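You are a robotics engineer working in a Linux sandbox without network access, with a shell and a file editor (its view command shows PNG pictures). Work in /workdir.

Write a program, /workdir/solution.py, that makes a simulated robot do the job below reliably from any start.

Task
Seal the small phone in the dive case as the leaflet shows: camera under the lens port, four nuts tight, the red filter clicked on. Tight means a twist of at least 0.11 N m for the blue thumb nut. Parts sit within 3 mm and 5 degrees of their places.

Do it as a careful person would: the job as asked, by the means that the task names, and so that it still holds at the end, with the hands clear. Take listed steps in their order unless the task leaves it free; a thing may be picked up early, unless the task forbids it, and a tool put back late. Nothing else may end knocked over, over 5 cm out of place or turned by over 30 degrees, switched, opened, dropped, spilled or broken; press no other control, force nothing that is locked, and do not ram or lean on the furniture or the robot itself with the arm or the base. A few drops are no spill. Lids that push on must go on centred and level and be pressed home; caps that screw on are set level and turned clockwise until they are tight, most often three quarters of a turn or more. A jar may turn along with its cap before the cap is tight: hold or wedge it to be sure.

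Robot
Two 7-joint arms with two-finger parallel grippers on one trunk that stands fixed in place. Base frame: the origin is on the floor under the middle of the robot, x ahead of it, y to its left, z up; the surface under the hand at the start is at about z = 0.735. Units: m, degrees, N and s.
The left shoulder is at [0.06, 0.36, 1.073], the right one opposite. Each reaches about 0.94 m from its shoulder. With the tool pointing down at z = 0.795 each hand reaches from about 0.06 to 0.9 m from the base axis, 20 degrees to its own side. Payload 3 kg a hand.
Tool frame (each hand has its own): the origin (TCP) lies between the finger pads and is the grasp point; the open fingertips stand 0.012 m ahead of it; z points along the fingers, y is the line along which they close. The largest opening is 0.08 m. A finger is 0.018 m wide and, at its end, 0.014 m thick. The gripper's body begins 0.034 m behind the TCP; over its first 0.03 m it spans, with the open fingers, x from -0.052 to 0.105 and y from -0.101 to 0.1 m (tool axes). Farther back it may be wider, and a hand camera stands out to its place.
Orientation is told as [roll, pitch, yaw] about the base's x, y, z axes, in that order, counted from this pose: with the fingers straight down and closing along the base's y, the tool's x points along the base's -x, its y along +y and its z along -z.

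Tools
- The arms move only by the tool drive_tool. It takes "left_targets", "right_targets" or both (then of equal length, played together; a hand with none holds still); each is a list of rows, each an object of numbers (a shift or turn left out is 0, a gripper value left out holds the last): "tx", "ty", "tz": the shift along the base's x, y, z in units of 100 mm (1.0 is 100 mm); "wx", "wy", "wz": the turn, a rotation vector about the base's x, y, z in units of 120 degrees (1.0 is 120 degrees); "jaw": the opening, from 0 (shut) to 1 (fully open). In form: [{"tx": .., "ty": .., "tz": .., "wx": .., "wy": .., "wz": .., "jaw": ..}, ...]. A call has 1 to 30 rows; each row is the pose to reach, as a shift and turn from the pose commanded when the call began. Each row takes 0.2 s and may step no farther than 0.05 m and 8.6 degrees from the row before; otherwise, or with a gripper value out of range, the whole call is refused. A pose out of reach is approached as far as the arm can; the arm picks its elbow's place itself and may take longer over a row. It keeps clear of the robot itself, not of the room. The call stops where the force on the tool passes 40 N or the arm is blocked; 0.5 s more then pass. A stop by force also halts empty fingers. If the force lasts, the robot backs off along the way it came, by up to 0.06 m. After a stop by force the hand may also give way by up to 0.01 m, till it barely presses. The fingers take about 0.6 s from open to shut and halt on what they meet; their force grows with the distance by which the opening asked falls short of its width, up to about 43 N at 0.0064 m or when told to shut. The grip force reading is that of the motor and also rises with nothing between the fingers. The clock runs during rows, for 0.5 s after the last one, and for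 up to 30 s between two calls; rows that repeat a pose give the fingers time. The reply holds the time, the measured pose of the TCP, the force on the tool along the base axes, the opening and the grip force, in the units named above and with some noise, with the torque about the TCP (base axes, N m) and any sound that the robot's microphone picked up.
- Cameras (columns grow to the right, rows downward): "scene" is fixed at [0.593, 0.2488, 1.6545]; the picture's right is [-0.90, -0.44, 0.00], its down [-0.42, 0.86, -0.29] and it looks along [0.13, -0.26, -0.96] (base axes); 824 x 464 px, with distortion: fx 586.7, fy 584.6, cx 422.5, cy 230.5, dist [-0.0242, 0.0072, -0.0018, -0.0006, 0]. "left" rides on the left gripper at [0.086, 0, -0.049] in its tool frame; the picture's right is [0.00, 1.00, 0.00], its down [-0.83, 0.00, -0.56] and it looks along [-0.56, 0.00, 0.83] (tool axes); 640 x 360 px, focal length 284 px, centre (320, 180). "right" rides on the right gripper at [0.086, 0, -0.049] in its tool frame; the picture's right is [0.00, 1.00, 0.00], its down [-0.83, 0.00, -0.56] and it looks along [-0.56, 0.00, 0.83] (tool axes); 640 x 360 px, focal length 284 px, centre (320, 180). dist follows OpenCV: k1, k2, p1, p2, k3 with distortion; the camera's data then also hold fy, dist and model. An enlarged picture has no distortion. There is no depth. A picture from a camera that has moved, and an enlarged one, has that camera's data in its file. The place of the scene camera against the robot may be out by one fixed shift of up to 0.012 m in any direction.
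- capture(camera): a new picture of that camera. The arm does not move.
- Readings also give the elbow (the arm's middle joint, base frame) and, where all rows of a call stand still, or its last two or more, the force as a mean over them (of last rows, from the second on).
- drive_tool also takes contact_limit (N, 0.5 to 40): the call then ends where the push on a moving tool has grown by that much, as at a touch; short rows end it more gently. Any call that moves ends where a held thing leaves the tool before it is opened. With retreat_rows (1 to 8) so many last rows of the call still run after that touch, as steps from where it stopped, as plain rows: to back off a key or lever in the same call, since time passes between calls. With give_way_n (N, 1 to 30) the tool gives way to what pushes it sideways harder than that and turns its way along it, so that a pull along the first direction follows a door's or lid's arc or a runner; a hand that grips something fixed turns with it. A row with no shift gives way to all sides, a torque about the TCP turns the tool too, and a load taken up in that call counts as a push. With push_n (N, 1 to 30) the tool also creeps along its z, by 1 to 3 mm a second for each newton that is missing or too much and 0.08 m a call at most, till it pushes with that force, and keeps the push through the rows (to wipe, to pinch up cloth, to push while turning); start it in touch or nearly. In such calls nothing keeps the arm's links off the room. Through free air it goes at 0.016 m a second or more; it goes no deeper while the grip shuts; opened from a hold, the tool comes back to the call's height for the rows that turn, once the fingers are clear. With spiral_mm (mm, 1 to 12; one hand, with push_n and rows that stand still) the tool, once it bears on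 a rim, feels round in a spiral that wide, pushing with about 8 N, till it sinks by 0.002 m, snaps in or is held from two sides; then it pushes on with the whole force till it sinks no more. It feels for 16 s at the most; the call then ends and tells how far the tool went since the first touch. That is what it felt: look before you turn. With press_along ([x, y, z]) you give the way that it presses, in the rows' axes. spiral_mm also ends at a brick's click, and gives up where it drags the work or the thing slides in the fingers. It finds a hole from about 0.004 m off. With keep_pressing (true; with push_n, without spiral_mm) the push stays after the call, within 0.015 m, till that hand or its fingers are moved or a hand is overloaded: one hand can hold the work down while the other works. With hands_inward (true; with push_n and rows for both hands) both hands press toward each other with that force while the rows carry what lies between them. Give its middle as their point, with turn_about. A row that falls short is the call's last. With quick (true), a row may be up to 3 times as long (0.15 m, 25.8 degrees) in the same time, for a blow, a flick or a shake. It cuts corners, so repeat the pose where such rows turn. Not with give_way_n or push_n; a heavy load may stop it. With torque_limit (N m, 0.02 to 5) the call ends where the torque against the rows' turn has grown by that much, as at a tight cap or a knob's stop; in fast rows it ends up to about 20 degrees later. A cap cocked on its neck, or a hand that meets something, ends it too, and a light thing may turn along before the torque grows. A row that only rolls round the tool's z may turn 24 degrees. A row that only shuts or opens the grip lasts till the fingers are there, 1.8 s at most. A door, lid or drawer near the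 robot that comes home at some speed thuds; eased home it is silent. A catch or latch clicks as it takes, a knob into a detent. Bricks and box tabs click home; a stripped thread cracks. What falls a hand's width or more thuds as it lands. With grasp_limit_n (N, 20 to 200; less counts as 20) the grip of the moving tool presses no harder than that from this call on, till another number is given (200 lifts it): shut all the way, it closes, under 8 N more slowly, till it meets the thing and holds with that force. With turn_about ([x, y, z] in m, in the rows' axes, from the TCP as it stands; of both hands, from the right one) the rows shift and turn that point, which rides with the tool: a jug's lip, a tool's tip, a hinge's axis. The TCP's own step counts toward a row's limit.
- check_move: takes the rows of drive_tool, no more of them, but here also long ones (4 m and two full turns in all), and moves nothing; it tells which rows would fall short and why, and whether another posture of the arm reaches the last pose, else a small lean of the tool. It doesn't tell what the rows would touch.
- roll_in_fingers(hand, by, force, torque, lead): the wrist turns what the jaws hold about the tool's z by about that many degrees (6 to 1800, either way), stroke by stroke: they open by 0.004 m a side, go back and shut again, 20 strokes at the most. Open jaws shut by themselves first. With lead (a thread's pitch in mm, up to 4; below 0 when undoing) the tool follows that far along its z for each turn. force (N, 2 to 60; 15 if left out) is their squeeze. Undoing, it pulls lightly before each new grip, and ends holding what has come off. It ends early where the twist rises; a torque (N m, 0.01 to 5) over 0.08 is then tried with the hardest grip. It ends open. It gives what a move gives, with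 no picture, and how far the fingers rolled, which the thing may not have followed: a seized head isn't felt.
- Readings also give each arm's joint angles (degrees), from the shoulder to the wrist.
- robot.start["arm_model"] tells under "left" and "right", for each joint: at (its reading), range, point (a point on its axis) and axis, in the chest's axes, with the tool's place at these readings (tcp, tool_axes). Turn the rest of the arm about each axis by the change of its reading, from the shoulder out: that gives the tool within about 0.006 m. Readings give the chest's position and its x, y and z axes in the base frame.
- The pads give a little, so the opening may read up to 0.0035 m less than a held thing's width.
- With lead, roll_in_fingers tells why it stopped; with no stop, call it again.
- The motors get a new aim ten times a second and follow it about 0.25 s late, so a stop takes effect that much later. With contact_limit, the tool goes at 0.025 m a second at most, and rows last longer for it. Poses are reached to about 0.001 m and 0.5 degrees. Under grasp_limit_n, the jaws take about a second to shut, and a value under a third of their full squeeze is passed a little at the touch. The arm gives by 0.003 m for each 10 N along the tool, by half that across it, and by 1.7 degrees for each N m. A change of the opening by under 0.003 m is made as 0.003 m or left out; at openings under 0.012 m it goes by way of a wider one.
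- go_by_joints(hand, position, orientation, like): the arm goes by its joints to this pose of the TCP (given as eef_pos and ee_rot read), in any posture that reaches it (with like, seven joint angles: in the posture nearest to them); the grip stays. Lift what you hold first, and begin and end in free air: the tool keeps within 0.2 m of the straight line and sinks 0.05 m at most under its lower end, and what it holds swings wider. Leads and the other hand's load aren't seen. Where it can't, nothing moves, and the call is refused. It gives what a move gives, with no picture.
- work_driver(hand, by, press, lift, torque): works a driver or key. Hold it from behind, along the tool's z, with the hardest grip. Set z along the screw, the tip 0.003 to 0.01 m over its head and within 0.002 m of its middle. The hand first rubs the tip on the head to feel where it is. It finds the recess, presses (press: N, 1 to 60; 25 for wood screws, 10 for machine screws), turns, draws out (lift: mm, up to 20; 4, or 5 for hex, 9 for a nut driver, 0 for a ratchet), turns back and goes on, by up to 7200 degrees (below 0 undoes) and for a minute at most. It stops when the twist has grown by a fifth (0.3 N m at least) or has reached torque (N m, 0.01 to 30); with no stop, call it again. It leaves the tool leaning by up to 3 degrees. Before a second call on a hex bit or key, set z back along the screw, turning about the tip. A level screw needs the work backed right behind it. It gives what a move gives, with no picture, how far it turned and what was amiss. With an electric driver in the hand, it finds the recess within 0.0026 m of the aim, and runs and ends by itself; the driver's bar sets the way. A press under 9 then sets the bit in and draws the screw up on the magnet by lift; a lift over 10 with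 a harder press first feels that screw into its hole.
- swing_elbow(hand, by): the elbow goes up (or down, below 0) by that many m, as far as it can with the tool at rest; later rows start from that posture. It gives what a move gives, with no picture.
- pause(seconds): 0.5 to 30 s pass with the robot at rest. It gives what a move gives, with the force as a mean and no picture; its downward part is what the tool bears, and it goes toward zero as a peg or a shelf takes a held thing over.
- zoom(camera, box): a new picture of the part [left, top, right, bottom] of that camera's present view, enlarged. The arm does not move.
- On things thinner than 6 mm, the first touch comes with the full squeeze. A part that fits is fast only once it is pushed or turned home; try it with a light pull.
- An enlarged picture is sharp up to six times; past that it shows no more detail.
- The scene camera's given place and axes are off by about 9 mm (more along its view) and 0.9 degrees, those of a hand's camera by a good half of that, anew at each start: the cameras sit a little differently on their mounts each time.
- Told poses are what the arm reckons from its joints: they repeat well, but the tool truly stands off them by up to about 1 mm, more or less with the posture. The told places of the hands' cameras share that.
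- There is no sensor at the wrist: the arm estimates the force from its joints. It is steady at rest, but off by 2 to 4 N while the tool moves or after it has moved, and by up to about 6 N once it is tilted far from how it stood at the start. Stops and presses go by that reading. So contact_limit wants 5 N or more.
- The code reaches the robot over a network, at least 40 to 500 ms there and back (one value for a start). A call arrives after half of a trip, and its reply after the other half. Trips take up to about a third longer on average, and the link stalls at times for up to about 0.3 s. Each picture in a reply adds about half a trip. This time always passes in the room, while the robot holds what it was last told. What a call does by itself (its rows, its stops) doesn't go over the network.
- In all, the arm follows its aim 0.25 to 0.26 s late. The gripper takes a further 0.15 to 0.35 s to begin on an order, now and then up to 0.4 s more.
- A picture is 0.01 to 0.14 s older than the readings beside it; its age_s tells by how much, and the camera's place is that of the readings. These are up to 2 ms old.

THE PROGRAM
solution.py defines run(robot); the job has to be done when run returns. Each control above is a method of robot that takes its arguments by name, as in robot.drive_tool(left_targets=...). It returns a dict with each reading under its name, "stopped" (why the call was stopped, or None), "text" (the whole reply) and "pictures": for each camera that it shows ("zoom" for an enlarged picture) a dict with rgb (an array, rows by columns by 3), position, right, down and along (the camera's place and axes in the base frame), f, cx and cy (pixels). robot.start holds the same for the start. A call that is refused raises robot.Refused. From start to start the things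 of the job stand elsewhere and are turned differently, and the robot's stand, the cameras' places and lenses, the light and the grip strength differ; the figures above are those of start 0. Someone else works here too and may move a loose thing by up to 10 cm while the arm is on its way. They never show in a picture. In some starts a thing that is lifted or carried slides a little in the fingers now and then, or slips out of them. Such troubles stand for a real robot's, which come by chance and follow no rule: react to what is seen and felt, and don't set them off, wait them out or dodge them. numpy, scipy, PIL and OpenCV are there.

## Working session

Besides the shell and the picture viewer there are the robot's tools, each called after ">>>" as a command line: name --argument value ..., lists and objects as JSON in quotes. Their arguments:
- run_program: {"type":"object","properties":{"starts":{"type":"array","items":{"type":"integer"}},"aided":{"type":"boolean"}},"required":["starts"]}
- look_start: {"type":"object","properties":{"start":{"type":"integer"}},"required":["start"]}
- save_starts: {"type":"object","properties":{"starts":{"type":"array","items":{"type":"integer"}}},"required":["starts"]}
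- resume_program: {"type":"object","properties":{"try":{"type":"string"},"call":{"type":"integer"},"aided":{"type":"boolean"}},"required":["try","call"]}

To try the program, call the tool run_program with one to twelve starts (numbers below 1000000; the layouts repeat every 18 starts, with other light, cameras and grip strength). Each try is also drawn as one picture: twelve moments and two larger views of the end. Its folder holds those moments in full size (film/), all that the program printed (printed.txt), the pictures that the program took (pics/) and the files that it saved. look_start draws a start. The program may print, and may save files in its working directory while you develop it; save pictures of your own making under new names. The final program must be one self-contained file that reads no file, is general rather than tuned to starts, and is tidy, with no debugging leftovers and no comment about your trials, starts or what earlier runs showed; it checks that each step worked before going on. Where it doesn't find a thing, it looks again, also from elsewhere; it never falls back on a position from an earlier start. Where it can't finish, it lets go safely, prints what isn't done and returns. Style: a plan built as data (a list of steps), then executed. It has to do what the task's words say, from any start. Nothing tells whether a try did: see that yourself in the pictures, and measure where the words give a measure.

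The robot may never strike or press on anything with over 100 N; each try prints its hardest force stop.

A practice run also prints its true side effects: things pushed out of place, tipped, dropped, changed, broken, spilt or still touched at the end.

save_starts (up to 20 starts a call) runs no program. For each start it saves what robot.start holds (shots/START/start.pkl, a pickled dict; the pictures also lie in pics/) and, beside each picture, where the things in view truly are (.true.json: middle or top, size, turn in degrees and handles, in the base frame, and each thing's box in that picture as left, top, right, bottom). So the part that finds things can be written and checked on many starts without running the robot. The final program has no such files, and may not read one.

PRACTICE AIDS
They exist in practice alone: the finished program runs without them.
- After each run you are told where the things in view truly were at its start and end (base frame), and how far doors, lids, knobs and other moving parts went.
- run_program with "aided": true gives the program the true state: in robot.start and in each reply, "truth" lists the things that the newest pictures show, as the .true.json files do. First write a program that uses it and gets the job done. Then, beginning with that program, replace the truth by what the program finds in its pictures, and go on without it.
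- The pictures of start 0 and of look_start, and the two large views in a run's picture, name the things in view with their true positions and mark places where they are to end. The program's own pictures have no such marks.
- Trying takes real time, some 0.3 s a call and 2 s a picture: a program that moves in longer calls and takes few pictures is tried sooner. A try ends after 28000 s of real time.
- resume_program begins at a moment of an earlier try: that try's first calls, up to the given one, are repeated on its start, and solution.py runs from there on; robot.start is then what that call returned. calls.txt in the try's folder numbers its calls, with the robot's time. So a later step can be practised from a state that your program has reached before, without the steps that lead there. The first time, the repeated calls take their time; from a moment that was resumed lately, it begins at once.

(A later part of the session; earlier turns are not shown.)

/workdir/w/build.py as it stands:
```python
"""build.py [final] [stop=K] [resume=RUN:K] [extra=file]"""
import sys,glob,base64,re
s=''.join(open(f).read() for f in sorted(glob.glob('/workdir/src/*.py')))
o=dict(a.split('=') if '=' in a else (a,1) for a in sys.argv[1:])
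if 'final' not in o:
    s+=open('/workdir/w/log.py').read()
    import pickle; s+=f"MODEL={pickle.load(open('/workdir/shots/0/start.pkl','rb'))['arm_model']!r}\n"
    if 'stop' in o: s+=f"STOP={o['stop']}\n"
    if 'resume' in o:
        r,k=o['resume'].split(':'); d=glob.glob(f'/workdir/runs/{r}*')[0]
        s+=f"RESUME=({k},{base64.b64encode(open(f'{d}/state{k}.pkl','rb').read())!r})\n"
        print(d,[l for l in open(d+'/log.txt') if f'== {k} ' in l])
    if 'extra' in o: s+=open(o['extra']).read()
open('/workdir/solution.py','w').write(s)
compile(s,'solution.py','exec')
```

```bash
cd /workdir && cat src/d_arm.py src/e_bench.py
```

```text
# -------------------------------------------------------------------------------------- arms

CAMERA = pose([0.086, 0, -0.049], np.array([[0, -0.8264, -0.5631], [1, 0, 0], [0, -0.5631, 0.8264]]))
FOCAL = 283.9
WIDEST = 80 * MM


class Link:
    """The robot and its newest readings."""

    def __init__(self, robot):
        self.robot, self.readings = robot, robot.start

    def call(self, control, **arguments):
        try:
            reply = getattr(self.robot, control)(**arguments)
        except self.robot.Refused as refusal:
            raise Setback(f"{control} was refused: {refusal}") from refusal
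        if "left_eef_pos" in reply:
            self.readings = reply
        return reply


class Arm:
    """One arm with its camera.

    aim is the pose last commanded and mount the camera's mounting error. load is the thing in
    the fingers and held that thing's pose in the tool frame.
    """

    def __init__(self, link, side):
        self.link, self.side = link, side
        self.sign = 1 if side == "left" else -1
        self.model = {name: np.array(value) for name, value in link.robot.start["arm_model"][side].items()}
        self.chest = pose(link.readings["chest position"], np.transpose(link.readings["chest axes"]))
        self.shoulder = place(self.chest, self.model["point"][0])
        self.home = tool([0.42, 0.36 * self.sign, 1.0])
        self.aim, self.mount = self.tcp, np.zeros(6)
        self.load = self.held = None

    def reading(self, name):
        return np.array(self.link.readings[f"{self.side}_{name}"])

    @property
    def tcp(self):
        R = Rotation.from_euler("xyz", self.reading("ee_rot"), degrees=True).as_matrix()
        return pose(self.reading("eef_pos"), R @ TOOL_DOWN)

    @property
    def gap(self):
        return float(self.reading("finger_gap"))

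    def extent(self, T):
        """Points round the hand and its load, with the tool at a pose."""
        load = [place(self.held, self.load.kind.body)] if self.load else []
        return place(T, stack(HAND, *fingers(self.gap), *load))

    def easy_yaw(self, T):
        """The yaw in the middle of the wrist's range at a place."""
        return bearing(T[:3, 3] - self.shoulder) - 45 * self.sign

    def yaw(self, T):
        """The yaw of a tool pose without its lean, counted the way round that the wrist can take."""
        easy = self.easy_yaw(T)
        return easy + wrap(yaw_of(turn(swing(T[:3, 2], -UP)) @ T[:3, :3] @ TOOL_DOWN) - easy)

    def stretch(self, T):
        """The distance from the shoulder to the wrist at a tool pose."""
        v = place(T, [0, 0, -0.207]) - self.shoulder
        along = v @ T[:3, 2]
        return float(np.hypot(np.sqrt(max(v @ v - along ** 2, 0)) - 0.088, along))

    def strain(self, T):
        """The cost of a tool pose: 0 with the arm at ease, infinite beyond its reach or near the other's home."""
        stretch = self.stretch(T)
        if not 0.21 < stretch < 0.718 or dist(T[:2, 3] * [1, -1], self.home[:2, 3]) < 0.2:
            return np.inf
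        twist = abs(self.yaw(T) - self.easy_yaw(T))
        return np.inf if twist > 135 else max(stretch - 0.66, 0) / 0.03 + max(twist - 80, 0) / 50

    def forward(self, angles):
        """The tool pose at some joint angles."""
        T, model = self.chest, self.model
        for R, point in zip(turn(model["axis"] * (angles - model["at"])[:, None] * DEG), model["point"]):
            T = T @ pose(point - R @ point, R)
        return T @ pose(model["tcp"], model["tool_axes"].T)

    def posture(self, goal, like):
        """The joint angles that reach a pose and lie nearest to given ones."""
        def errors(angles):
            E = inverse(goal) @ self.forward(angles)
            return np.r_[E[:3, 3] / MM, rotvec(E[:3, :3]) / (0.2 * DEG), (angles - like) / 100]

        low, high = self.model["range"].T + [[2], [-2]]
        return least_squares(errors, np.clip(like, low + 1, high - 1), bounds=(low, high), max_nfev=60).x

    def easy_posture(self, goal):
        """The joint angles that reach a pose with the elbow on top."""
        heading = bearing(goal[:3, 3] - self.shoulder)
        return self.posture(goal, [-self.sign * heading, 20, 0, 115, 0, 45, self.sign * (self.yaw(goal) - heading)])

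    def slack(self, goal):
        """How many degrees the joints keep from their ends at a pose."""
        return float(abs(self.model["range"].T - self.easy_posture(goal)).min())

    def stops(self, goal, legs, raised):
        """The postures that divide a way into legs. At each the tool is on the straight line, raised
        if need be, and the joints have turned evenly toward the goal's easy posture."""
        postures = np.linspace(self.reading("joint angles"), self.easy_posture(goal), legs + 1)
        for angles, point in zip(postures[1:-1], np.linspace(self.aim[:3, 3], goal[:3, 3], legs + 1)[1:-1]):
            angles[:] = self.posture(raised(pose(point, self.forward(angles)[:3, :3])), angles)
        return postures

    def sweep(self, postures):
        """The tool poses passed in gliding through the postures."""
        return np.array([self.forward(angles) for leg in zip(postures, postures[1:])
                         for angles in np.linspace(*leg, 10)])

    def route(self, goals, step):
        """Evenly spaced poses along straight lines through the goals."""
        poses = [self.aim]
        for goal in goals:
            start = poses[-1]
            shift, swept = (goal - start)[:3, 3], rotvec(goal[:3, :3] @ start[:3, :3].T)
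            count = int(max(np.linalg.norm(shift) / step, np.linalg.norm(swept) / (8.4 * DEG))) + 1
            poses += [pose(start[:3, 3] + t * shift, turn(t * swept) @ start[:3, :3])
                      for t in np.arange(1, count + 1) / count]
        return poses[1:]

    def rows(self, poses, gap=None):
        rows = []
        for T in poses:
            move = np.r_[(T[:3, 3] - self.aim[:3, 3]) * 10, rotvec(T[:3, :3] @ self.aim[:3, :3].T) / (120 * DEG)]
            rows.append(dict(zip(("tx", "ty", "tz", "wx", "wy", "wz"), move.tolist())))
            if gap is not None:
                rows[-1]["jaw"] = float(np.clip(gap / WIDEST, 0, 1))
        return {f"{self.side}_targets": rows}

    def can_reach(self, goal):
        if dist(self.forward(self.easy_posture(goal)), goal) > 3 * MM:
            return False
        text = self.link.call("check_move", **self.rows([goal]))["text"]
        return "fall short" not in text or "another posture" in text

    def check_load(self):
        if self.load:
            self.load.pose = self.tcp @ self.held
            if self.gap < 5 * MM:
                thing, self.load = self.load, None
                raise Setback(f"the {thing.kind.name} slipped out of the fingers")

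    def follow(self, poses, gap=None, **options):
        """Drives through the poses; gives why the arm stopped short, or None."""
        for k in range(0, len(poses), 20):
            part = poses[k:k + 20]
            reply = self.link.call("drive_tool", **self.rows(part, gap), **options)
            short = reply["stopped"] or ("out of reach" if "out of reach" in reply["text"] else None)
            self.aim = self.tcp if short or "push_n" in options else part[-1]
            self.check_load()
            if short:
                return short
        return None

    def move(self, *goals, step=12 * MM, gap=None):
        poses = self.route(goals, step)
        short = self.follow(poses + poses[-1:], gap)
        if short:
            raise Setback(f"the {self.side} arm stopped: {short}")

    def glide(self, goal, angles):
        """Goes by the joints to a pose, in the posture nearest to some angles."""
        orientation = Rotation.from_matrix(goal[:3, :3] @ TOOL_DOWN).as_euler("xyz", degrees=True)
        reply = self.link.call("go_by_joints", hand=self.side, position=goal[:3, 3].tolist(),
                               orientation=orientation.tolist(), like=angles.tolist())
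        self.aim = self.tcp if reply["stopped"] else goal
        self.check_load()
        if reply["stopped"]:
            raise Setback(f"the {self.side} arm stopped: {reply['stopped']}")

    def settle(self, goal):
        """Moves to a near pose and trims the aim if the tool comes to rest too far off it."""
        self.move(goal, step=8 * MM)
        error = goal[:3, 3] - self.tcp[:3, 3]
        if np.linalg.norm(error[:2]) > 0.6 * MM:
            self.move(shifted(self.aim, 0.7 * error))

    def feel(self, shift, force):
        """Moves straight on until it meets so many newtons; gives how far it fell short."""
        start, way = self.aim, unit(shift)
        if not self.follow(self.route([shifted(start, shift)], 1.5 * MM), contact_limit=force):
            return 0.0
        gone = (self.tcp - start)[:3, 3] @ way
        self.aim = shifted(start, way * gone)
        return float(np.linalg.norm(shift) - gone)

    def press(self, force, **options):
        """Pushes along the fingers with so many newtons; gives what was heard."""
        self.follow([self.aim] * 7, push_n=force, **options)
        return self.link.readings.get("heard") or ""

    def jaws(self, gap, **options):
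        self.follow([self.aim] * 2, gap, **options)

    def roll(self, degrees, squeeze, torque, lead):
        """Turns the thing between the fingers clockwise; gives how far, and whether it met the torque."""
        reply = self.link.call("roll_in_fingers", hand=self.side, by=float(degrees), force=squeeze,
                               torque=torque, lead=lead)
        self.aim = self.tcp
        if reply["stopped"] and "twist" not in reply["stopped"]:
            raise Setback(f"turning stopped: {reply['stopped']}")
        return reply["fingers rolled"], bool(reply["stopped"])

    def look(self, points=None, margin=0.0):
        """A picture with the arm at rest, enlarged to just the points and a margin round them if there are any."""
        self.link.call("pause", seconds=0.5)
        if points is not None:
            d = place(inverse(nudged(self.tcp @ CAMERA, self.mount)), points)
            depth = np.maximum(d[:, 2:], 5 * MM)
            low, high = (np.clip(pick((d[:, :2] + side * margin) / depth, 0) * FOCAL + PICTURE / 2, 0, PICTURE)
                         for pick, side in ((np.min, -1), (np.max, 1)))
            size = PICTURE * max(((high - low) / PICTURE).max(), 1 / 6)
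            if size[0] < 0.9 * PICTURE[0]:
                corner = np.clip((low + high - size) / 2, 0, PICTURE - size)
                reply = self.link.call("zoom", camera=self.side, box=np.r_[corner, corner + size].tolist())
                return Shot(reply["pictures"]["zoom"], self)
        return Shot(self.link.call("capture", camera=self.side)["pictures"][self.side], self)


# ------------------------------------------------------------------------------------- bench

# Places in the board's frame. Things are set down on the board or on the table before it
# (x from, x to, half width, height). The leaflet stands behind the board and leans back.
SURFACES = [(-130, 130, 255, BOARD_HEIGHT), (-355, -142, 280, 0)]
LEAFLET_FOOT, LEAFLET_SLOPE = 150 * MM, 1.4
TALLEST = 45 * MM
LAYERS = np.arange(0, 31, 10) * MM
ROUGHLY = spread((4, 4, 4), (0.2, 0.2, 3))


class Thing:
    """A part. Once it is assembled, seated is its pose in the housing's frame."""

    def __init__(self, kind, T):
        self.kind, self.pose, self.seated = kind, T, None

    @property
    def body(self):
        return place(self.pose, self.kind.body)


class Bench:
    """What is known of the table, the board and the parts. misses are places where a part was sought in vain."""

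    def __init__(self):
        self.table, self.board, self.case = 0.735, None, None
        self.loose, self.assembled, self.misses = [], {}, []

    @property
    def things(self):
        for thing in self.assembled.values():
            thing.pose = self.case.pose @ thing.seated
        return [self.case, *self.assembled.values(), *self.loose]

    def sightings(self, shots, kind):
        """The poses at which the pictures show things of a kind round the board, the likeliest first.
        A thing lies at the height at which the lines of sight to it agree best."""
        z = self.table + BOARD_HEIGHT * MM + kind.patch.middle[2] - kind.body[:, 2].min()
        rays = [(shot.eye[:3, 3], T) for shot in shots for T in patches(shot, kind.patch, z)
                if (abs(place(inverse(self.board), T[:3, 3])[:2] / MM - [-110, 0]) < [290, 400]).all()]
        found = []
        while rays:
            points = np.array([[T[:3, 3] + (eye - T[:3, 3]) * height / (eye[2] - z) for eye, T in rays]
                               for height in LAYERS])
            gaps = np.linalg.norm(points[:, None] - points[:, :, None], axis=3) / MM
            agreement = 1 - gaps / (15 + kind.patch.width / 5)
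            scores = np.maximum(agreement, 0).sum(2) - LAYERS[:, None] / 0.1
            layer, k = np.unravel_index(scores.argmax(), scores.shape)
            group = agreement[layer, k] > 0
            T = level(points[layer, group].mean(0), yaw_of(rays[k][1]))
            found.append(Option(3 * self.doubt(T) - group.sum(), T @ pose(-kind.patch.middle)))
            rays = list(compress(rays, ~group))
        return [option.pose for option in cheapest(found)]

    def doubt(self, T):
        return sum(apart(T, miss) < 25 * MM for miss in self.misses)

    def spot_case(self, shots):
        """Keeps the housing's pose unless the pictures show its outline better elsewhere."""
        seen = self.sightings(shots, self.case.kind if self.case else CASE)[:4]
        if self.case is None:
            if not seen:
                raise Setback("the housing is not to be seen")
            self.case = Thing(CASE, seen[0])
        case, mark = self.case, self.case.kind.patch.middle
        guesses = [case.pose] + [level(place(T, mark), nearest_heading(yaw_of(T), yaw_of(case.pose))) @ pose(-mark)
                                 for T in seen]
        case.pose = max(guesses, key=lambda T: fit_edges(shots, CASE_RIM[:1], T, ROUGHLY, 8 * MM).quality
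                        + 0.05 * (T is case.pose))

    def note(self, shots):
        """Notes where the pictures show the board and the parts. A part that they miss stays where it was."""
        board = find_board(shots, self.table)
        if board.quality > 0.22:
            self.board = levelled(board.pose, 5)
        if self.board is None:
            raise Setback("the board is not to be seen")
        self.spot_case(shots)
        fixed = [thing for thing in self.things if thing.seated is not None]
        for kind in (PHONE, LID, NUT, FILTER):
            same = [thing for thing in fixed if thing.kind is kind]
            seen = [T for T in self.sightings(shots, kind) if all(apart(T, thing.pose) > 22 * MM for thing in same)]
            seen = seen if kind is NUT else seen[:1 - len(same)]
            if seen:
                self.loose = [thing for thing in self.loose if thing.kind is not kind]
                self.loose += [Thing(kind, T) for T in seen]

    def choose(self, kind, T):
        """The loose thing of a kind to take next: the one nearest to a pose."""
        things = [thing for thing in self.loose if thing.kind is kind]
        if not things:
            raise Setback(f"no loose {kind.name} is to be seen")
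        return min(things, key=lambda thing: 0.2 * self.doubt(thing.pose) + apart(thing.pose, T))

    def support(self, points):
        """The height of the surface that lies under all of the points, or None."""
        x, y, _ = (place(inverse(self.board), points) / MM).T
        return next((self.table + height * MM for near, far, half, height in SURFACES
                     if near < x.min() and x.max() < far and abs(y).max() < half), None)

    def lying(self, thing):
        """A thing's pose, set exactly level if it is nearly so, or if it is too low on a surface to be tilted."""
        surface = self.support(thing.body)
        flat = surface and abs(thing.pose[2, 3] + thing.kind.body[:, 2].min() - surface) < 2 * MM
        if thing.kind.round:
            return levelled(thing.pose, 25 if flat else 200 / thing.kind.patch.width)
        return levelled(thing.pose, 4 if flat else 2)

    def spots(self):
        return place(self.board, grid(range(-330, 100, 20), range(-240, 241, 30), [0]))

    def leaflet_height(self, points):
        return self.table + (place(inverse(self.board), points)[:, 0] - LEAFLET_FOOT) * LEAFLET_SLOPE

    def rise(self, points, margin=0.0):
        """By how much the points must be raised to pass over everything with a margin."""
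        tops = self.table + TALLEST
        if self.board is not None:
            tops = np.maximum(self.leaflet_height(points), tops)
        return max(float((tops + margin - points[:, 2]).max()), 0.0)

    def hazard(self, T, opening, ignore=None):
        """The cost of the open hand's nearness to things at a pose: infinite if it would touch one."""
        points = place(T, stack(HAND, *fingers(opening)))
        margin = np.r_[np.full(len(HAND), 2 * MM), np.zeros(2 * len(FINGER))]
        points[:, 2] -= margin
        gaps = np.array([points[:, 2].min() - self.table, distance_to([BOARD_SOLID], self.board, points)]
                        + [distance_to(thing.kind.solids, thing.pose, points)
                           for thing in self.things if thing is not ignore])
        overhang = max((self.leaflet_height(points) - points[:, 2])[:len(HAND)].max(), 0)
        return np.inf if gaps.min() < 0.7 * MM else float(2 * np.exp(-gaps / (3 * MM)).sum() + overhang / (10 * MM))

    def room(self, thing, T):
        """The distances from a thing at a pose to the board and to the other things; 1 for what lies under it."""
        body = place(T, thing.kind.body)
        others = [place(self.board, BOARD_BODY)] + [other.body for other in self.things if other is not thing]
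        return np.array([space(body, other) if other[:, 2].max() > body[:, 2].min() + 2.5 * MM else 1
                         for other in others])
```

```bash
cd /workdir && cat src/f_job.py
```

```text
# --------------------------------------------------------------------------------------- job

ATTEMPTS = 12
PROOF_TORQUE = 0.14
LOOKOUTS = [((0.55, 0.28, 1.08), 0), ((0.60, 0.05, 1.05), -5), ((0.42, 0.10, 1.08), 20), ((0.42, 0.20, 1.20), 8)]
# The housing is best worked on crosswise before the robot, so that each hand has one end of it.
WORKPLACE = level([0.46, 0, 0], -90)
# Other things are put down or dragged toward the middle of both hands' reach.
MIDDLE = (0.56, 0)
# A view is the wrist's twist, the hand's pitch, the camera's distance as a share of the usual one,
# and how many millimetres aside it looks.
TWO_VIEWS = [(-45, -10, 1.05, 0), (45, 0, 1.0, 0)]
SIX_VIEWS = [(90, 10, 1.0, -45), (45, -20, 0.85, -40), (0, 15, 0.8, 60), (0, -15, 1.1, 60),
             (-45, 20, 0.9, -45), (-90, 0, 1.0, -30)]
SIGHT = turn([0, -29 * DEG, 0]) @ UP
PITCHES = np.arange(-180, 180, 7.5)
ANYWHERE = spread((20, 20, 20), (15, 15, 15))
LEVEL = spread((4, 4, 1), (0.15, 0.15, 2))
AS_IT_LAY = spread((3, 3, 0.03), (0.05, 0.05, 2))
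IN_THE_FINGERS = spread((1.5, 0.5, 1.5), (0.3, 3, 0.5))
MOUNT = spread((5, 5, 5), (0.6, 0.6, 0.6))
Grasp = namedtuple("Grasp", "cost arm pose above way width opening final")


class Job:
    """The steps of the job and the skills that they are made of."""

    def __init__(self, robot):
        link = Link(robot)
        self.arms = [Arm(link, "left"), Arm(link, "right")]
        self.bench = Bench()
        self.attempt, self.random, self.case_brought = 0, np.random.default_rng(0), False

    def vary(self, scale):
        """A change to make a repeated attempt differ from the first."""
        return self.random.uniform(-1, 1, np.shape(scale)) * scale * min(self.attempt, 1)

    # Moving

    def nearer_arm(self, thing):
        return min(self.arms, key=lambda arm: dist(arm.shoulder, thing.pose[:3, 3]))

    def cross(self, arm, goal, gap=None):
        """Rises clear of the things on the table, passes over them and comes down at a pose. A glide
        sags and swings, so the way is divided into as many legs as it takes to keep clear."""
        clearance = (7 if arm.load else 15) * MM

        def raised(T, spare=10 * MM):
            return shifted(T, UP * self.bench.rise(arm.extent(T), clearance + spare))

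        if dist(raised(arm.aim), arm.aim) > MM:
            arm.move(raised(arm.aim))
        if gap is not None and abs(gap - arm.gap) > MM:
            arm.jaws(gap)
        end = raised(goal)
        for legs in range(1, 8):
            postures = arm.stops(end, legs, lambda T: raised(T, legs * 5 * MM))
            path = arm.sweep(postures)
            strays = path[:, :3, 3] - np.linspace(arm.aim[:3, 3], end[:3, 3], len(path))
            if (strays[:, 2].min() > -0.04 and abs(strays).max() < 0.14
                    and not self.bench.rise(stack(*map(arm.extent, path)), clearance)):
                break
        for T, angles in zip([*map(arm.forward, postures[1:-1]), end], postures[1:]):
            arm.glide(T, angles)
        if dist(end, goal) > 0:
            arm.move(goal)

    def make_way(self, arm):
        for other in self.arms:
            if other is not arm and dist(other.aim, other.home) > 0.03:
                self.cross(other, other.home)

    def travel(self, arm, goal, gap=None):
        self.make_way(arm)
        self.cross(arm, goal, gap)

    # Looking

    def survey(self):
        shots = []
        for arm, ((x, y, z), pitch) in product(self.arms, LOOKOUTS):
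            where = np.array([x, y * arm.sign, z]) + self.vary([0.05, 0.05, 0.04])
            self.travel(arm, tool(where, self.vary(20)) @ pitched(pitch), 15 * MM)
            shots.append(arm.look())
        self.bench.note(shots)

    def viewpoint(self, arm, thing, twist, pitch, share, aside):
        """A tool pose from which the camera sees a thing, leaning toward the shoulder as far as it must."""
        target = thing.body.mean(0)
        distance = share * (0.14 + 0.36 * np.ptp(thing.kind.body[:, 0]))
        yaw = arm.easy_yaw(thing.pose) + twist * arm.sign + self.vary(20)
        axis = unit(np.cross(UP, arm.shoulder - target))
        options = []
        for lean, back in product(range(0, 61, 6), (1, 1.25, 1.6, 2)):
            T = tool(target, yaw, axis * lean * DEG) @ pitched(pitch + self.vary(4))
            T = T @ pose([0, aside * MM, 0] - CAMERA[:3, 3] - back * distance * SIGHT)
            options.append(Option(2 * arm.strain(T) + lean / 20 + 4 * (back - 1), T))
        for option in islice(cheapest(options, lambda o: self.bench.rise(arm.extent(o.pose)) / (5 * MM)), 6):
            if arm.can_reach(option.pose):
                return option.pose
        return None

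    def look(self, arm, thing, margin):
        """A picture of a thing, in which what may stand before it is masked."""
        shot = arm.look(thing.body, margin)
        for other in self.bench.things:
            on_top = thing is self.bench.case and other.seated is not None and other.kind is not PHONE
            if on_top or other is arm.load and other is not thing:
                for shape in other.kind.opaque:
                    shot.hide(place(other.pose, shape))
        return shot

    def pictures(self, arm, views, *things):
        """For each thing its pictures from several views, which are aimed at the first."""
        self.make_way(arm)
        shots = []
        for view in views:
            goal = self.viewpoint(arm, things[0], *view)
            if goal is not None:
                self.cross(arm, goal)
                shots.append([self.look(arm, thing, (30 if self.attempt else 20) * MM) for thing in things])
        if len(shots) < 2:
            raise Setback(f"the {arm.side} camera cannot get to see the {things[0].kind.name}")
        return list(zip(*shots))

    def accept(self, thing, fit):
        if fit.quality < 0.38:
            self.bench.misses.append(thing.pose)
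            raise Setback(f"the {thing.kind.name} is not seen where it should be")
        thing.pose = fit.pose

    def locate(self, thing, arm):
        """Finds a thing exactly. A round one looks alike from both sides, and keeps its top where it was."""
        top = thing.pose[:3, 2]
        shots, = self.pictures(arm, TWO_VIEWS, thing)
        self.accept(thing, find_part(shots, thing.kind, thing.pose, ANYWHERE))
        thing.pose = self.bench.lying(thing)
        if thing.kind.round and thing.pose[:3, 2] @ top < 0:
            thing.pose = thing.pose @ pitched(180)

    def glance(self, thing, arm, spreads):
        """Corrects a thing's pose by a picture from where the hand stands."""
        shot = self.look(arm, thing, 8 * MM)
        self.accept(thing, fit_edges([shot], thing.kind.edges, thing.pose, spreads, 5 * MM))

    def measure(self, thing, arm):
        """A part's pose in the housing's frame."""
        case = self.bench.case
        if thing.seated is not None:
            thing.pose = case.pose @ thing.seated
        close, wide = self.pictures(arm, TWO_VIEWS, thing, case)
        self.accept(case, fit_edges(wide, CASE_RIM, case.pose, LEVEL, 8 * MM))
        self.accept(thing, find_part(close, thing.kind, thing.pose, ANYWHERE))
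        case.pose = levelled(case.pose, 2)
        return inverse(case.pose) @ thing.pose

    def feel_height(self, arm):
        """The height at which the empty housing stands, felt on its floor with the closed fingertips."""
        case, above = self.bench.case, 20 * MM
        start = tool(case.pose[:3, 3] + UP * (FLOOR * MM + TIP + above), arm.easy_yaw(case.pose))
        self.travel(arm, start, 0)
        error = arm.feel(-UP * (above + 10 * MM), 7) - 10 * MM
        arm.move(start)
        if abs(error) > 8 * MM:
            raise Setback("the housing's floor is not felt where it should be")
        return case.pose[2, 3] + error

    def calibrate(self, by_touch):
        """Finds how each camera sits on its mount, and the table's height, from views round the housing."""
        case = self.bench.case
        for arm in sorted(self.arms, key=lambda arm: -arm.sign * case.pose[1, 3]):
            shots, = self.pictures(arm, SIX_VIEWS, case)
            fits = [find_part([shot.advanced(by * MM) for shot in shots], case.kind, case.pose, np.r_[ANYWHERE, MOUNT])
                    for by in ([0] if by_touch else [0, 15, -15])]
            fit = max(fits, key=lambda fit: fit.quality)
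            self.accept(case, fit)
            if by_touch:
                case.pose[2, 3] = self.feel_height(arm)
                fit = fit_edges(shots, case.kind.edges, case.pose, np.r_[AS_IT_LAY, MOUNT], 8 * MM)
                self.accept(case, fit)
            case.pose, arm.mount = levelled(case.pose, 2), fit.mount
            surface = self.bench.support(case.pose[None, :3, 3])
            if surface and tilt_of(case.pose) < 0.1:
                self.bench.table += 0.6 * (case.pose[2, 3] - surface)

    # Handling

    def grasps(self, thing, seat):
        """The ways to grasp a thing. Those that cannot take it straight to its seat cost more, and those
        that leave the fingers hardly any play are left out in every other attempt."""
        kind = thing.kind
        for arm, grip, pitch in product(self.arms, kind.grips, PITCHES):
            T = thing.pose @ grip.frame @ pitched(pitch)
            if T[2, 2] > -0.3:
                continue
            onward = 0.0 if seat is None else arm.strain(self.seat_pose(seat) @ grip.frame)
            if kind.round:
                onward = arm.strain(tool(self.seat_pose(seat)[:3, 3], arm.easy_yaw(self.seat_pose(seat))))
            final = grip.final and pitch == 0 and onward < np.inf
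            cost = (grip.cost + 0.5 * (arm is not self.nearer_arm(thing)) + tilt_of(T) / 60 + self.vary(0.7)
                    + (onward if final else 5 + abs(pitch) / 90 + abs(pitch - np.clip(pitch, -22.5, 45)) / 15))
            down = UP if final else unit(T[2, :3] * [-1, 0, -1])
            for rank, bite in enumerate(kind.bites):
                G = T @ pose(-down * (TIP * down[2] + 9 * MM * abs(down[0]) - bite * MM))
                strain, above = arm.strain(G), G @ pose(-down * 35 * MM)
                for play, risk in ((12, 0.0), (7, 1.0), (3.5, 2.5))[:3 - self.attempt % 2]:
                    yield Grasp(cost + strain + 0.9 * rank + risk, arm, G, above, G[:3, :3] @ down,
                                grip.width, grip.width + play * MM, final)

    def choose_grasp(self, thing, seat):
        """The best grasp that is clear of other things and within reach, or None."""
        refused = []
        for grasp in cheapest(list(self.grasps(thing, seat)), lambda g: self.bench.hazard(g.pose, g.opening)):
            if not any(g.arm is grasp.arm and dist(g.pose, grasp.pose) < 0.1 for g in refused):
                self.make_way(grasp.arm)
                if grasp.arm.can_reach(grasp.above) and grasp.arm.can_reach(grasp.pose):
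                    return grasp
                refused.append(grasp)
            if len(refused) > 100:
                break
        return None

    def ways_out(self, arm, thing, start):
        """The poses to which a tool may drag a thing. It should come clear without running into anything."""
        before = self.bench.room(thing, thing.pose)
        for way in compass(15, yaw_of(self.bench.board)):
            bump = 0
            for length in np.arange(15, 200, 15) * MM:
                T, end = shifted(start, way * length), shifted(thing.pose, way * length)
                room = self.bench.room(thing, end)
                bump = max(bump, (np.minimum(before, 0) - room).max() / (2 * MM),
                           self.bench.hazard(T, 0, thing) + arm.strain(T))
                crowding = np.clip(1 - room / (30 * MM), 0, 1).sum()
                yield Option(bump + 6 * crowding + (length + dist(end[:2, 3], MIDDLE)) / 0.1 + self.vary(0.5), T)

    def in_case(self, thing):
        return thing.kind is PHONE and apart(thing.pose, self.bench.case.pose) < 25 * MM

    def drag(self, thing):
        """Presses on a thing with the closed fingertips and drags it into the open. A phone that lies
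        askew in the housing is dragged by the end that is farther from its place."""
        arm, top = self.nearer_arm(thing), np.ptp(thing.kind.body[:, 2]) / 2 + TIP
        starts = [tool(thing.body.mean(0) + UP * top, arm.easy_yaw(thing.pose) + yaw) @ pose(at(x, 0))
                  for x, yaw in product((0, 4, -4), sorted(range(-90, 90, 15), key=abs))]
        start = min(starts, key=lambda T: round(min(self.bench.hazard(T, 0, thing), 9), 1))
        if self.in_case(thing):
            seated = self.seat_pose(PHONE_SEAT)
            seated = level(seated[:3, 3], nearest_heading(yaw_of(seated), yaw_of(thing.pose)))
            ends = [(place(thing.pose, end), place(seated, end)) for end in (at(25, 4.5), at(-25, 4.5))]
            here, there = max(ends, key=lambda pair: dist(pair[0][:2], pair[1][:2]))
            start[:3, 3], shift = here + UP * top, (there - here) * [1.4, 1.4, 0]
        else:
            shift = (min(self.ways_out(arm, thing, start), key=lambda option: option.cost).pose - start)[:3, 3]
        self.travel(arm, shifted(start, UP * 20 * MM), 0)
        if arm.feel(-UP * 30 * MM, 7):
            arm.press(8)
            arm.follow(arm.route([shifted(arm.aim, shift)], 3 * MM), push_n=8, contact_limit=14)
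        arm.move(shifted(arm.aim, UP * 20 * MM), step=6 * MM)

    def pick_up(self, thing, seat=None):
        """Finds a thing exactly, grasps it and lifts it; gives the grasp."""
        self.locate(thing, self.nearer_arm(thing))
        if any(apart(thing.pose, other.pose) < 9 * MM and other.kind is thing.kind
               for other in self.bench.assembled.values()):
            self.bench.misses.append(thing.pose)
            raise Setback(f"that {thing.kind.name} is already in place")
        grasp = self.choose_grasp(thing, seat)
        if grasp is None:
            self.drag(thing)
            raise Setback(f"no hand could grasp the {thing.kind.name} as it lay")
        arm, held = grasp.arm, inverse(grasp.pose) @ thing.pose
        self.cross(arm, grasp.above, grasp.opening)
        self.glance(thing, arm, AS_IT_LAY if thing.kind.round else LEVEL)
        goal = (shifted(grasp.pose, (thing.pose - grasp.pose @ held)[:3, 3] * [1, 1, 0]) if thing.kind.round
                else thing.pose @ inverse(held))
        arm.settle(shifted(goal, -grasp.way * 16 * MM))
        if arm.feel(grasp.way * 16 * MM, 8) > 2 * MM:
            if self.in_case(thing):
                self.drag(thing)
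            raise Setback(f"the fingers met something on the way to the {thing.kind.name}")
        held[:3, 3] += place(inverse(arm.tcp), goal[:3, 3]) * [1, 0, 1]
        arm.jaws(0)
        if arm.gap < 5 * MM or grasp.final and not -4.5 * MM < arm.gap - grasp.width < 2 * MM:
            arm.jaws(grasp.opening)
            raise Setback(f"the fingers did not close squarely on the {thing.kind.name}")
        arm.load, arm.held = thing, pose(held[:3, 3], TOOL_DOWN) if grasp.final and thing.kind.round else held
        arm.move(shifted(arm.aim, -grasp.way * 20 * MM), step=6 * MM)
        return grasp

    def places(self, arm):
        """The tool poses at which the load would stand on a surface, as upright as the hand allows."""
        thing, bench = arm.load, self.bench
        lowest = {pitch: arm.extent(tool() @ pitched(pitch))[:, 2] for pitch in PITCHES}
        pitch = min((pitch for pitch, z in lowest.items() if z[:len(HAND)].min() > z[len(HAND):].min() + 3 * MM),
                    key=lambda pitch: angle((tool() @ pitched(pitch) @ arm.held)[:3, 2], UP) + abs(pitch) / 20)
        for spot, yaw in product(bench.spots(), range(0, 360, 30)):
            T = tool(spot, yaw) @ pitched(pitch)
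            T = shifted(T, (spot - place(T, arm.held[:3, 3])) * [1, 1, 0])
            surface = bench.support(place(T @ arm.held, thing.kind.body * (2 if thing.kind.round else 1)))
            if surface:
                T[2, 3] = surface - lowest[pitch].min()
                yield Option(arm.strain(T) + self.awkwardness(thing, T @ arm.held) + self.vary(0.3), T)

    def awkwardness(self, thing, T):
        """The cost of a thing's place. Phone and lid can be taken best if they lie lengthwise."""
        if thing is self.bench.case:
            off = (T - WORKPLACE)[:2, 3] / [0.1, 0.035]
            return np.hypot(*off) + abs(wrap(yaw_of(T) - yaw_of(WORKPLACE))) / 15
        return dist(T[:2, 3], MIDDLE) / 0.1 + (0 if thing.kind.round else 4 * abs(T[1, 0]))

    def put_down(self, arm):
        thing = arm.load
        opening = min(arm.gap + 12 * MM, WIDEST)

        def crowding(option):
            room = self.bench.room(thing, option.pose @ arm.held).min()
            if room < 10 * MM:
                return np.inf
            hazard = self.bench.hazard(shifted(option.pose, UP * 2 * MM), opening, thing)
            return 3 * np.exp(-room / (15 * MM)) + hazard

        self.make_way(arm)
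        goal = next((option.pose for option in islice(cheapest(list(self.places(arm)), crowding), 40)
                     if arm.can_reach(option.pose)), None)
        if goal is None:
            raise Setback(f"there is no place to put the {thing.kind.name} down")
        self.cross(arm, shifted(goal, UP * 20 * MM))
        arm.feel(-UP * 24 * MM, 7)
        self.release(arm, opening)
        thing.pose = goal @ arm.held

    def release(self, arm, opening):
        arm.load = None
        arm.jaws(opening)
        arm.move(shifted(arm.aim, UP * 25 * MM), step=6 * MM)

    def let_go(self):
        """Opens the hands that carry nothing, puts down what the others hold and draws them back. The
        arms take turns at going first, as one may be in the other's way."""
        for arm in self.arms:
            if not arm.load and arm.gap < 26 * MM:
                arm.jaws(28 * MM)
        for arm in sorted(self.arms[::(-1) ** self.attempt], key=lambda arm: arm.load is not None):
            try:
                if arm.load:
                    self.put_down(arm)
            except Setback:
                if arm.load:
                    arm.feel(-UP * (arm.extent(arm.aim)[:, 2].min() - self.bench.table + 4 * MM), 7)
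                    self.release(arm, min(arm.gap + 6 * MM, WIDEST))
            self.cross(arm, arm.home)

    def recover(self):
        self.let_go()
        self.survey()
        if self.case_brought:
            self.bring_case()

    # Assembling

    def bring_case(self):
        """Finds the housing and, while it is empty, sees to it that it stands level at the workplace."""
        case = self.bench.case
        self.locate(case, self.nearer_arm(case))
        for _ in range(0 if self.bench.assembled else 3):
            if tilt_of(case.pose) > 0.1 or self.awkwardness(case, case.pose) > 1.5:
                self.put_down(self.pick_up(case).arm)
                self.locate(case, self.nearer_arm(case))
        if tilt_of(case.pose) > 0.1 and not self.bench.assembled:
            raise Setback("the housing does not stand level")
        self.case_brought = True

    def seat_pose(self, seat):
        """Where a part belongs. The filter belongs on the lid's port, wherever the lid sits."""
        offset = self.bench.assembled["lid"].seated[:3, 3] * [1, 1, 0] if seat is FILTER_SEAT else 0
        return self.bench.case.pose @ pose(np.array(seat.place) * MM + offset)

    def fetch(self, thing, seat):
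        """Gets a part into a final grip, laying it down better first if need be; gives the arm."""
        for _ in range(6):
            grasp = self.pick_up(thing, seat)
            if grasp.final:
                return grasp.arm
            self.put_down(grasp.arm)
        raise Setback(f"the {seat.kind.name} does not come to lie where it can be taken well")

    def set_in(self, thing, seat):
        """Carries a part to its seat and lowers it in; gives the arm that did so. A part that stays a
        little high is let go all the same: a nut that has caught its thread would lift the housing."""
        bench, arm = self.bench, self.fetch(thing, seat)

        def goal(yaw, height=0.0):
            return self.seat_pose(seat) @ level(UP * height * MM, yaw) @ inverse(arm.held)

        yaw = min(range(0, 360, 15) if seat.kind.round else [0],
                  key=lambda yaw: arm.strain(goal(yaw)) + bench.hazard(goal(yaw), seat.opening * MM, thing)
                  + dist(place(goal(yaw), CAMERA[:3, 3]), bench.case.pose[:3, 3]) / -0.1)
        self.travel(arm, goal(yaw, seat.hover))
        self.glance(thing, arm, IN_THE_FINGERS)
        arm.held = inverse(arm.tcp) @ thing.pose
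        self.glance(bench.case, arm, LEVEL)
        if tilt_of(goal(yaw)) > 8:
            raise Setback(f"the {thing.kind.name} has turned in the fingers")
        arm.settle(goal(yaw, seat.depth + 4))
        arm.feel(-UP * (seat.depth + 6) * MM, 7)
        for search in ({}, {"spiral_mm": 3}):
            if (arm.tcp - goal(yaw))[2, 3] > 2 * MM:
                arm.press(8, **search)
        if (arm.tcp - goal(yaw))[2, 3] > 8 * MM:
            raise Setback(f"the {thing.kind.name} does not go in")
        self.release(arm, seat.opening * MM)
        thing.pose = self.seat_pose(seat)
        return arm

    def insert(self, seat):
        """Sees to it that a part sits in its seat. One that comes to lie there upside down is turned over."""
        bench = self.bench
        if bench.case.kind is CASE:
            bench.case.kind = FILLED_CASE
        thing = bench.choose(seat.kind, self.seat_pose(seat))
        arm = self.nearer_arm(thing)
        for _ in range(4):
            if apart(thing.pose, self.seat_pose(seat)) < 35 * MM:
                seated = self.measure(thing, arm)
                x, y, z = seated[:3, 3] / MM - [*seat.place[:2], seat.inverted]
                if np.hypot(x, y) < 6 and abs(z) < 2 and tilt_of(seated) < 15:
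                    thing.pose = level(thing.pose[:3, 3]) @ pitched(180)
                elif self.sits(seated, seat):
                    bench.loose.remove(thing)
                    thing.seated, bench.assembled[seat.name] = seated, thing
                    if seat is LID_SEAT:
                        bench.case.kind = CLOSED_CASE
                    return
            arm = self.set_in(thing, seat)
        raise Setback(f"the {thing.kind.name} does not sit in its place")

    def sits(self, seated, seat):
        x, y, z = seated[:3, 3] / MM - seat.place
        if seat.kind.round:
            return np.hypot(x, y) < 3 and z < 2
        return np.hypot(x, y) < 2.5 and z < 1.5 and tilt_of(seated) < 5 and abs(yaw_of(seated)) < 3

    def nut_grip(self, seat, yaw):
        """The tool pose at which the fingers straddle a nut on its stud."""
        x, y, _ = np.array(seat.place) * MM
        z = max(self.bench.assembled[seat.name].seated[2, 3], NUT_DOWN * MM) + TIP - 2.5 * MM
        return tool(place(self.bench.case.pose, [x, y, z]), yaw)

    def aim_at_nut(self, arm, seat, yaw):
        """Goes above a nut on its stud; gives the exact pose to grip it."""
        self.travel(arm, shifted(self.nut_grip(seat, yaw), UP * seat.hover * MM), seat.opening * MM)
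        self.glance(self.bench.case, arm, LEVEL)
        return self.nut_grip(seat, yaw)

    def straddle(self, arm, goal):
        arm.settle(shifted(goal, UP * 14 * MM))
        if arm.feel(-UP * 14 * MM, 8) > 2 * MM:
            raise Setback("the fingers met something on the way to a nut")

    def screw_down(self, seat):
        """Spins a nut down its stud, with a grip too light to turn the housing along."""
        nut = self.bench.assembled[seat.name]
        arm = self.nearer_arm(nut)
        for _ in range(7):
            self.straddle(arm, self.aim_at_nut(arm, seat, arm.easy_yaw(nut.pose) + 70))
            rolled, met = arm.roll(760, 10, 0.08, THREAD)
            nut.seated = shifted(nut.seated, -UP * rolled / 360 * THREAD * MM)
            if met or nut.seated[2, 3] < NUT_DOWN * MM:
                nut.seated = self.measure(nut, arm)
                if met and nut.seated[2, 3] < (NUT_DOWN + 0.8) * MM:
                    return
        raise Setback("the nut does not go down")

    def cage(self, arm, goal):
        """A pose in which the hand leans back from a nut's grip and keeps the nut between its fingers."""
        poses = [shifted(backed(backed(goal, -TIP) @ level(yaw=yaw) @ pitched(-26), TIP), UP * 3 * MM)
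                 for yaw in (0, 10, -10, 20, -20, 30, -30)]
        return max(poses, key=lambda T: min(arm.slack(T), 8))

    def tighten(self, *seats):
        """Tightens two opposite nuts, one with each hand. Meanwhile the other hand leans out of the
        way and cages the other nut between its fingers, so that the housing cannot turn along."""
        seats = sorted(seats, key=lambda seat: -self.seat_pose(seat)[1, 3])
        yaws = bearing((self.seat_pose(seats[0]) - self.seat_pose(seats[1]))[:, 3]) + self.vary([15, 15]) + [180, 0]
        goals = [self.aim_at_nut(*entry) for entry in zip(self.arms, seats, yaws)]
        cages = [self.cage(*entry) for entry in zip(self.arms, goals)]
        for arm, cage in zip(self.arms[::-1], cages[::-1]):
            self.cross(arm, shifted(cage, UP * 25 * MM))
            self.straddle(arm, cage)
        for arm, other, goal, cage in zip(self.arms, self.arms[::-1], goals, cages):
            other.jaws(21 * MM)
            arm.move(goal, step=4 * MM, gap=28 * MM)
            self.twist(arm, goal)
            arm.move(goal, cage, step=4 * MM, gap=28 * MM)
        self.let_go()

    def twist(self, arm, goal):
        """Turns a nut until it has stood the proof torque three times running. Between the proofs
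        it gets a firm stroke, with a grip that slips before the thread can come to harm."""
        start, proofs = goal @ level(yaw=-22), 0
        for _ in range(14):
            arm.settle(start)
            proofs = proofs + 1 if arm.roll(45, 60, PROOF_TORQUE, THREAD)[1] else 0
            if proofs == 3:
                return
            arm.settle(start)
            arm.jaws(0, grasp_limit_n=26)
            arm.move(arm.aim @ level(yaw=45))
            arm.jaws(26 * MM)
        raise Setback("the nut does not get tight")

    def click(self, seat):
        """Presses on the filter with the closed fingertips until it clicks."""
        thing = self.bench.assembled[seat.name]
        arm = self.nearer_arm(thing)
        top = thing.seated[:3, 3] + UP * (thing.kind.body[:, 2].max() + TIP)
        self.travel(arm, tool(place(self.bench.case.pose, top + UP * seat.hover * MM), arm.easy_yaw(thing.pose)), 0)
        self.glance(self.bench.case, arm, LEVEL)
        arm.settle(tool(place(self.bench.case.pose, top + UP * 6 * MM), arm.easy_yaw(thing.pose)))
        arm.feel(-UP * 10 * MM, 7)
        clicked = any(arm.press(force) for force in (15, 20, 25, 30))
        arm.move(shifted(arm.aim, UP * 25 * MM), step=6 * MM)
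        thing.seated = self.measure(thing, arm)
        if not self.sits(thing.seated, seat) or not clicked and thing.seated[2, 3] > (FILTER_DOWN + 0.6) * MM:
            raise Setback("the filter does not click on")


Step = namedtuple("Step", "task action arguments")
PLAN = [
    Step("find the housing", Job.survey, ()),
    Step("calibrate the cameras", Job.calibrate, [False]),
    Step("find the parts", Job.survey, ()),
    Step("bring the housing within reach of both hands", Job.bring_case, ()),
    Step("calibrate the cameras at the place of work", Job.calibrate, [True]),
    Step("lay the phone in, camera at the port's end", Job.insert, [PHONE_SEAT]),
    Step("put the lid on, port over the camera", Job.insert, [LID_SEAT]),
    *[step for seat in NUT_SEATS for step in (Step(f"set {seat.name} on its stud", Job.insert, [seat]),
                                              Step(f"screw {seat.name} down", Job.screw_down, [seat]))],
    Step("tighten nuts 1 and 2", Job.tighten, NUT_SEATS[:2]),
    Step("tighten nuts 3 and 4", Job.tighten, NUT_SEATS[2:]),
    Step("set the filter on the port", Job.insert, [FILTER_SEAT]),
    Step("click the filter on", Job.click, [FILTER_SEAT]),
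    Step("draw the hands back", Job.let_go, ()),
]


def carry_out(job, step):
    """Does a step, looking over the table anew after each setback; tells whether it worked."""
    for job.attempt in range(ATTEMPTS):
        try:
            if job.attempt:
                job.recover()
            step.action(job, *step.arguments)
            return True
        except Setback as setback:
            print(f"Setback at '{step.task}': {setback}")
    return False


def run(robot):
    job = Job(robot)
    for k, step in enumerate(PLAN):
        if not carry_out(job, step):
            try:
                job.let_go()
            except Setback as setback:
                print(f"The hands are not clear: {setback}")
            print("Not done: " + "; ".join(step.task for step in PLAN[k:]))
            return
    print("Done: the phone is sealed in, four nuts are tight and the filter is clicked on.")
```

```bash
cd /workdir && python w/build.py final && cp solution.py w/final_064.py && wc -l solution.py && python -m py_compile solution.py && grep -n "open(\|LOG\|log(\|truth\|pickle" solution.py; md5sum solution.py
```

```text
1469 solution.py
368:                self.channels[colour] = np.log(self.rgb @ np.float32(LIGHTS[colour]) + 20) / 3
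6ed9bb13e25b51ce1167171982efd164  solution.py
```

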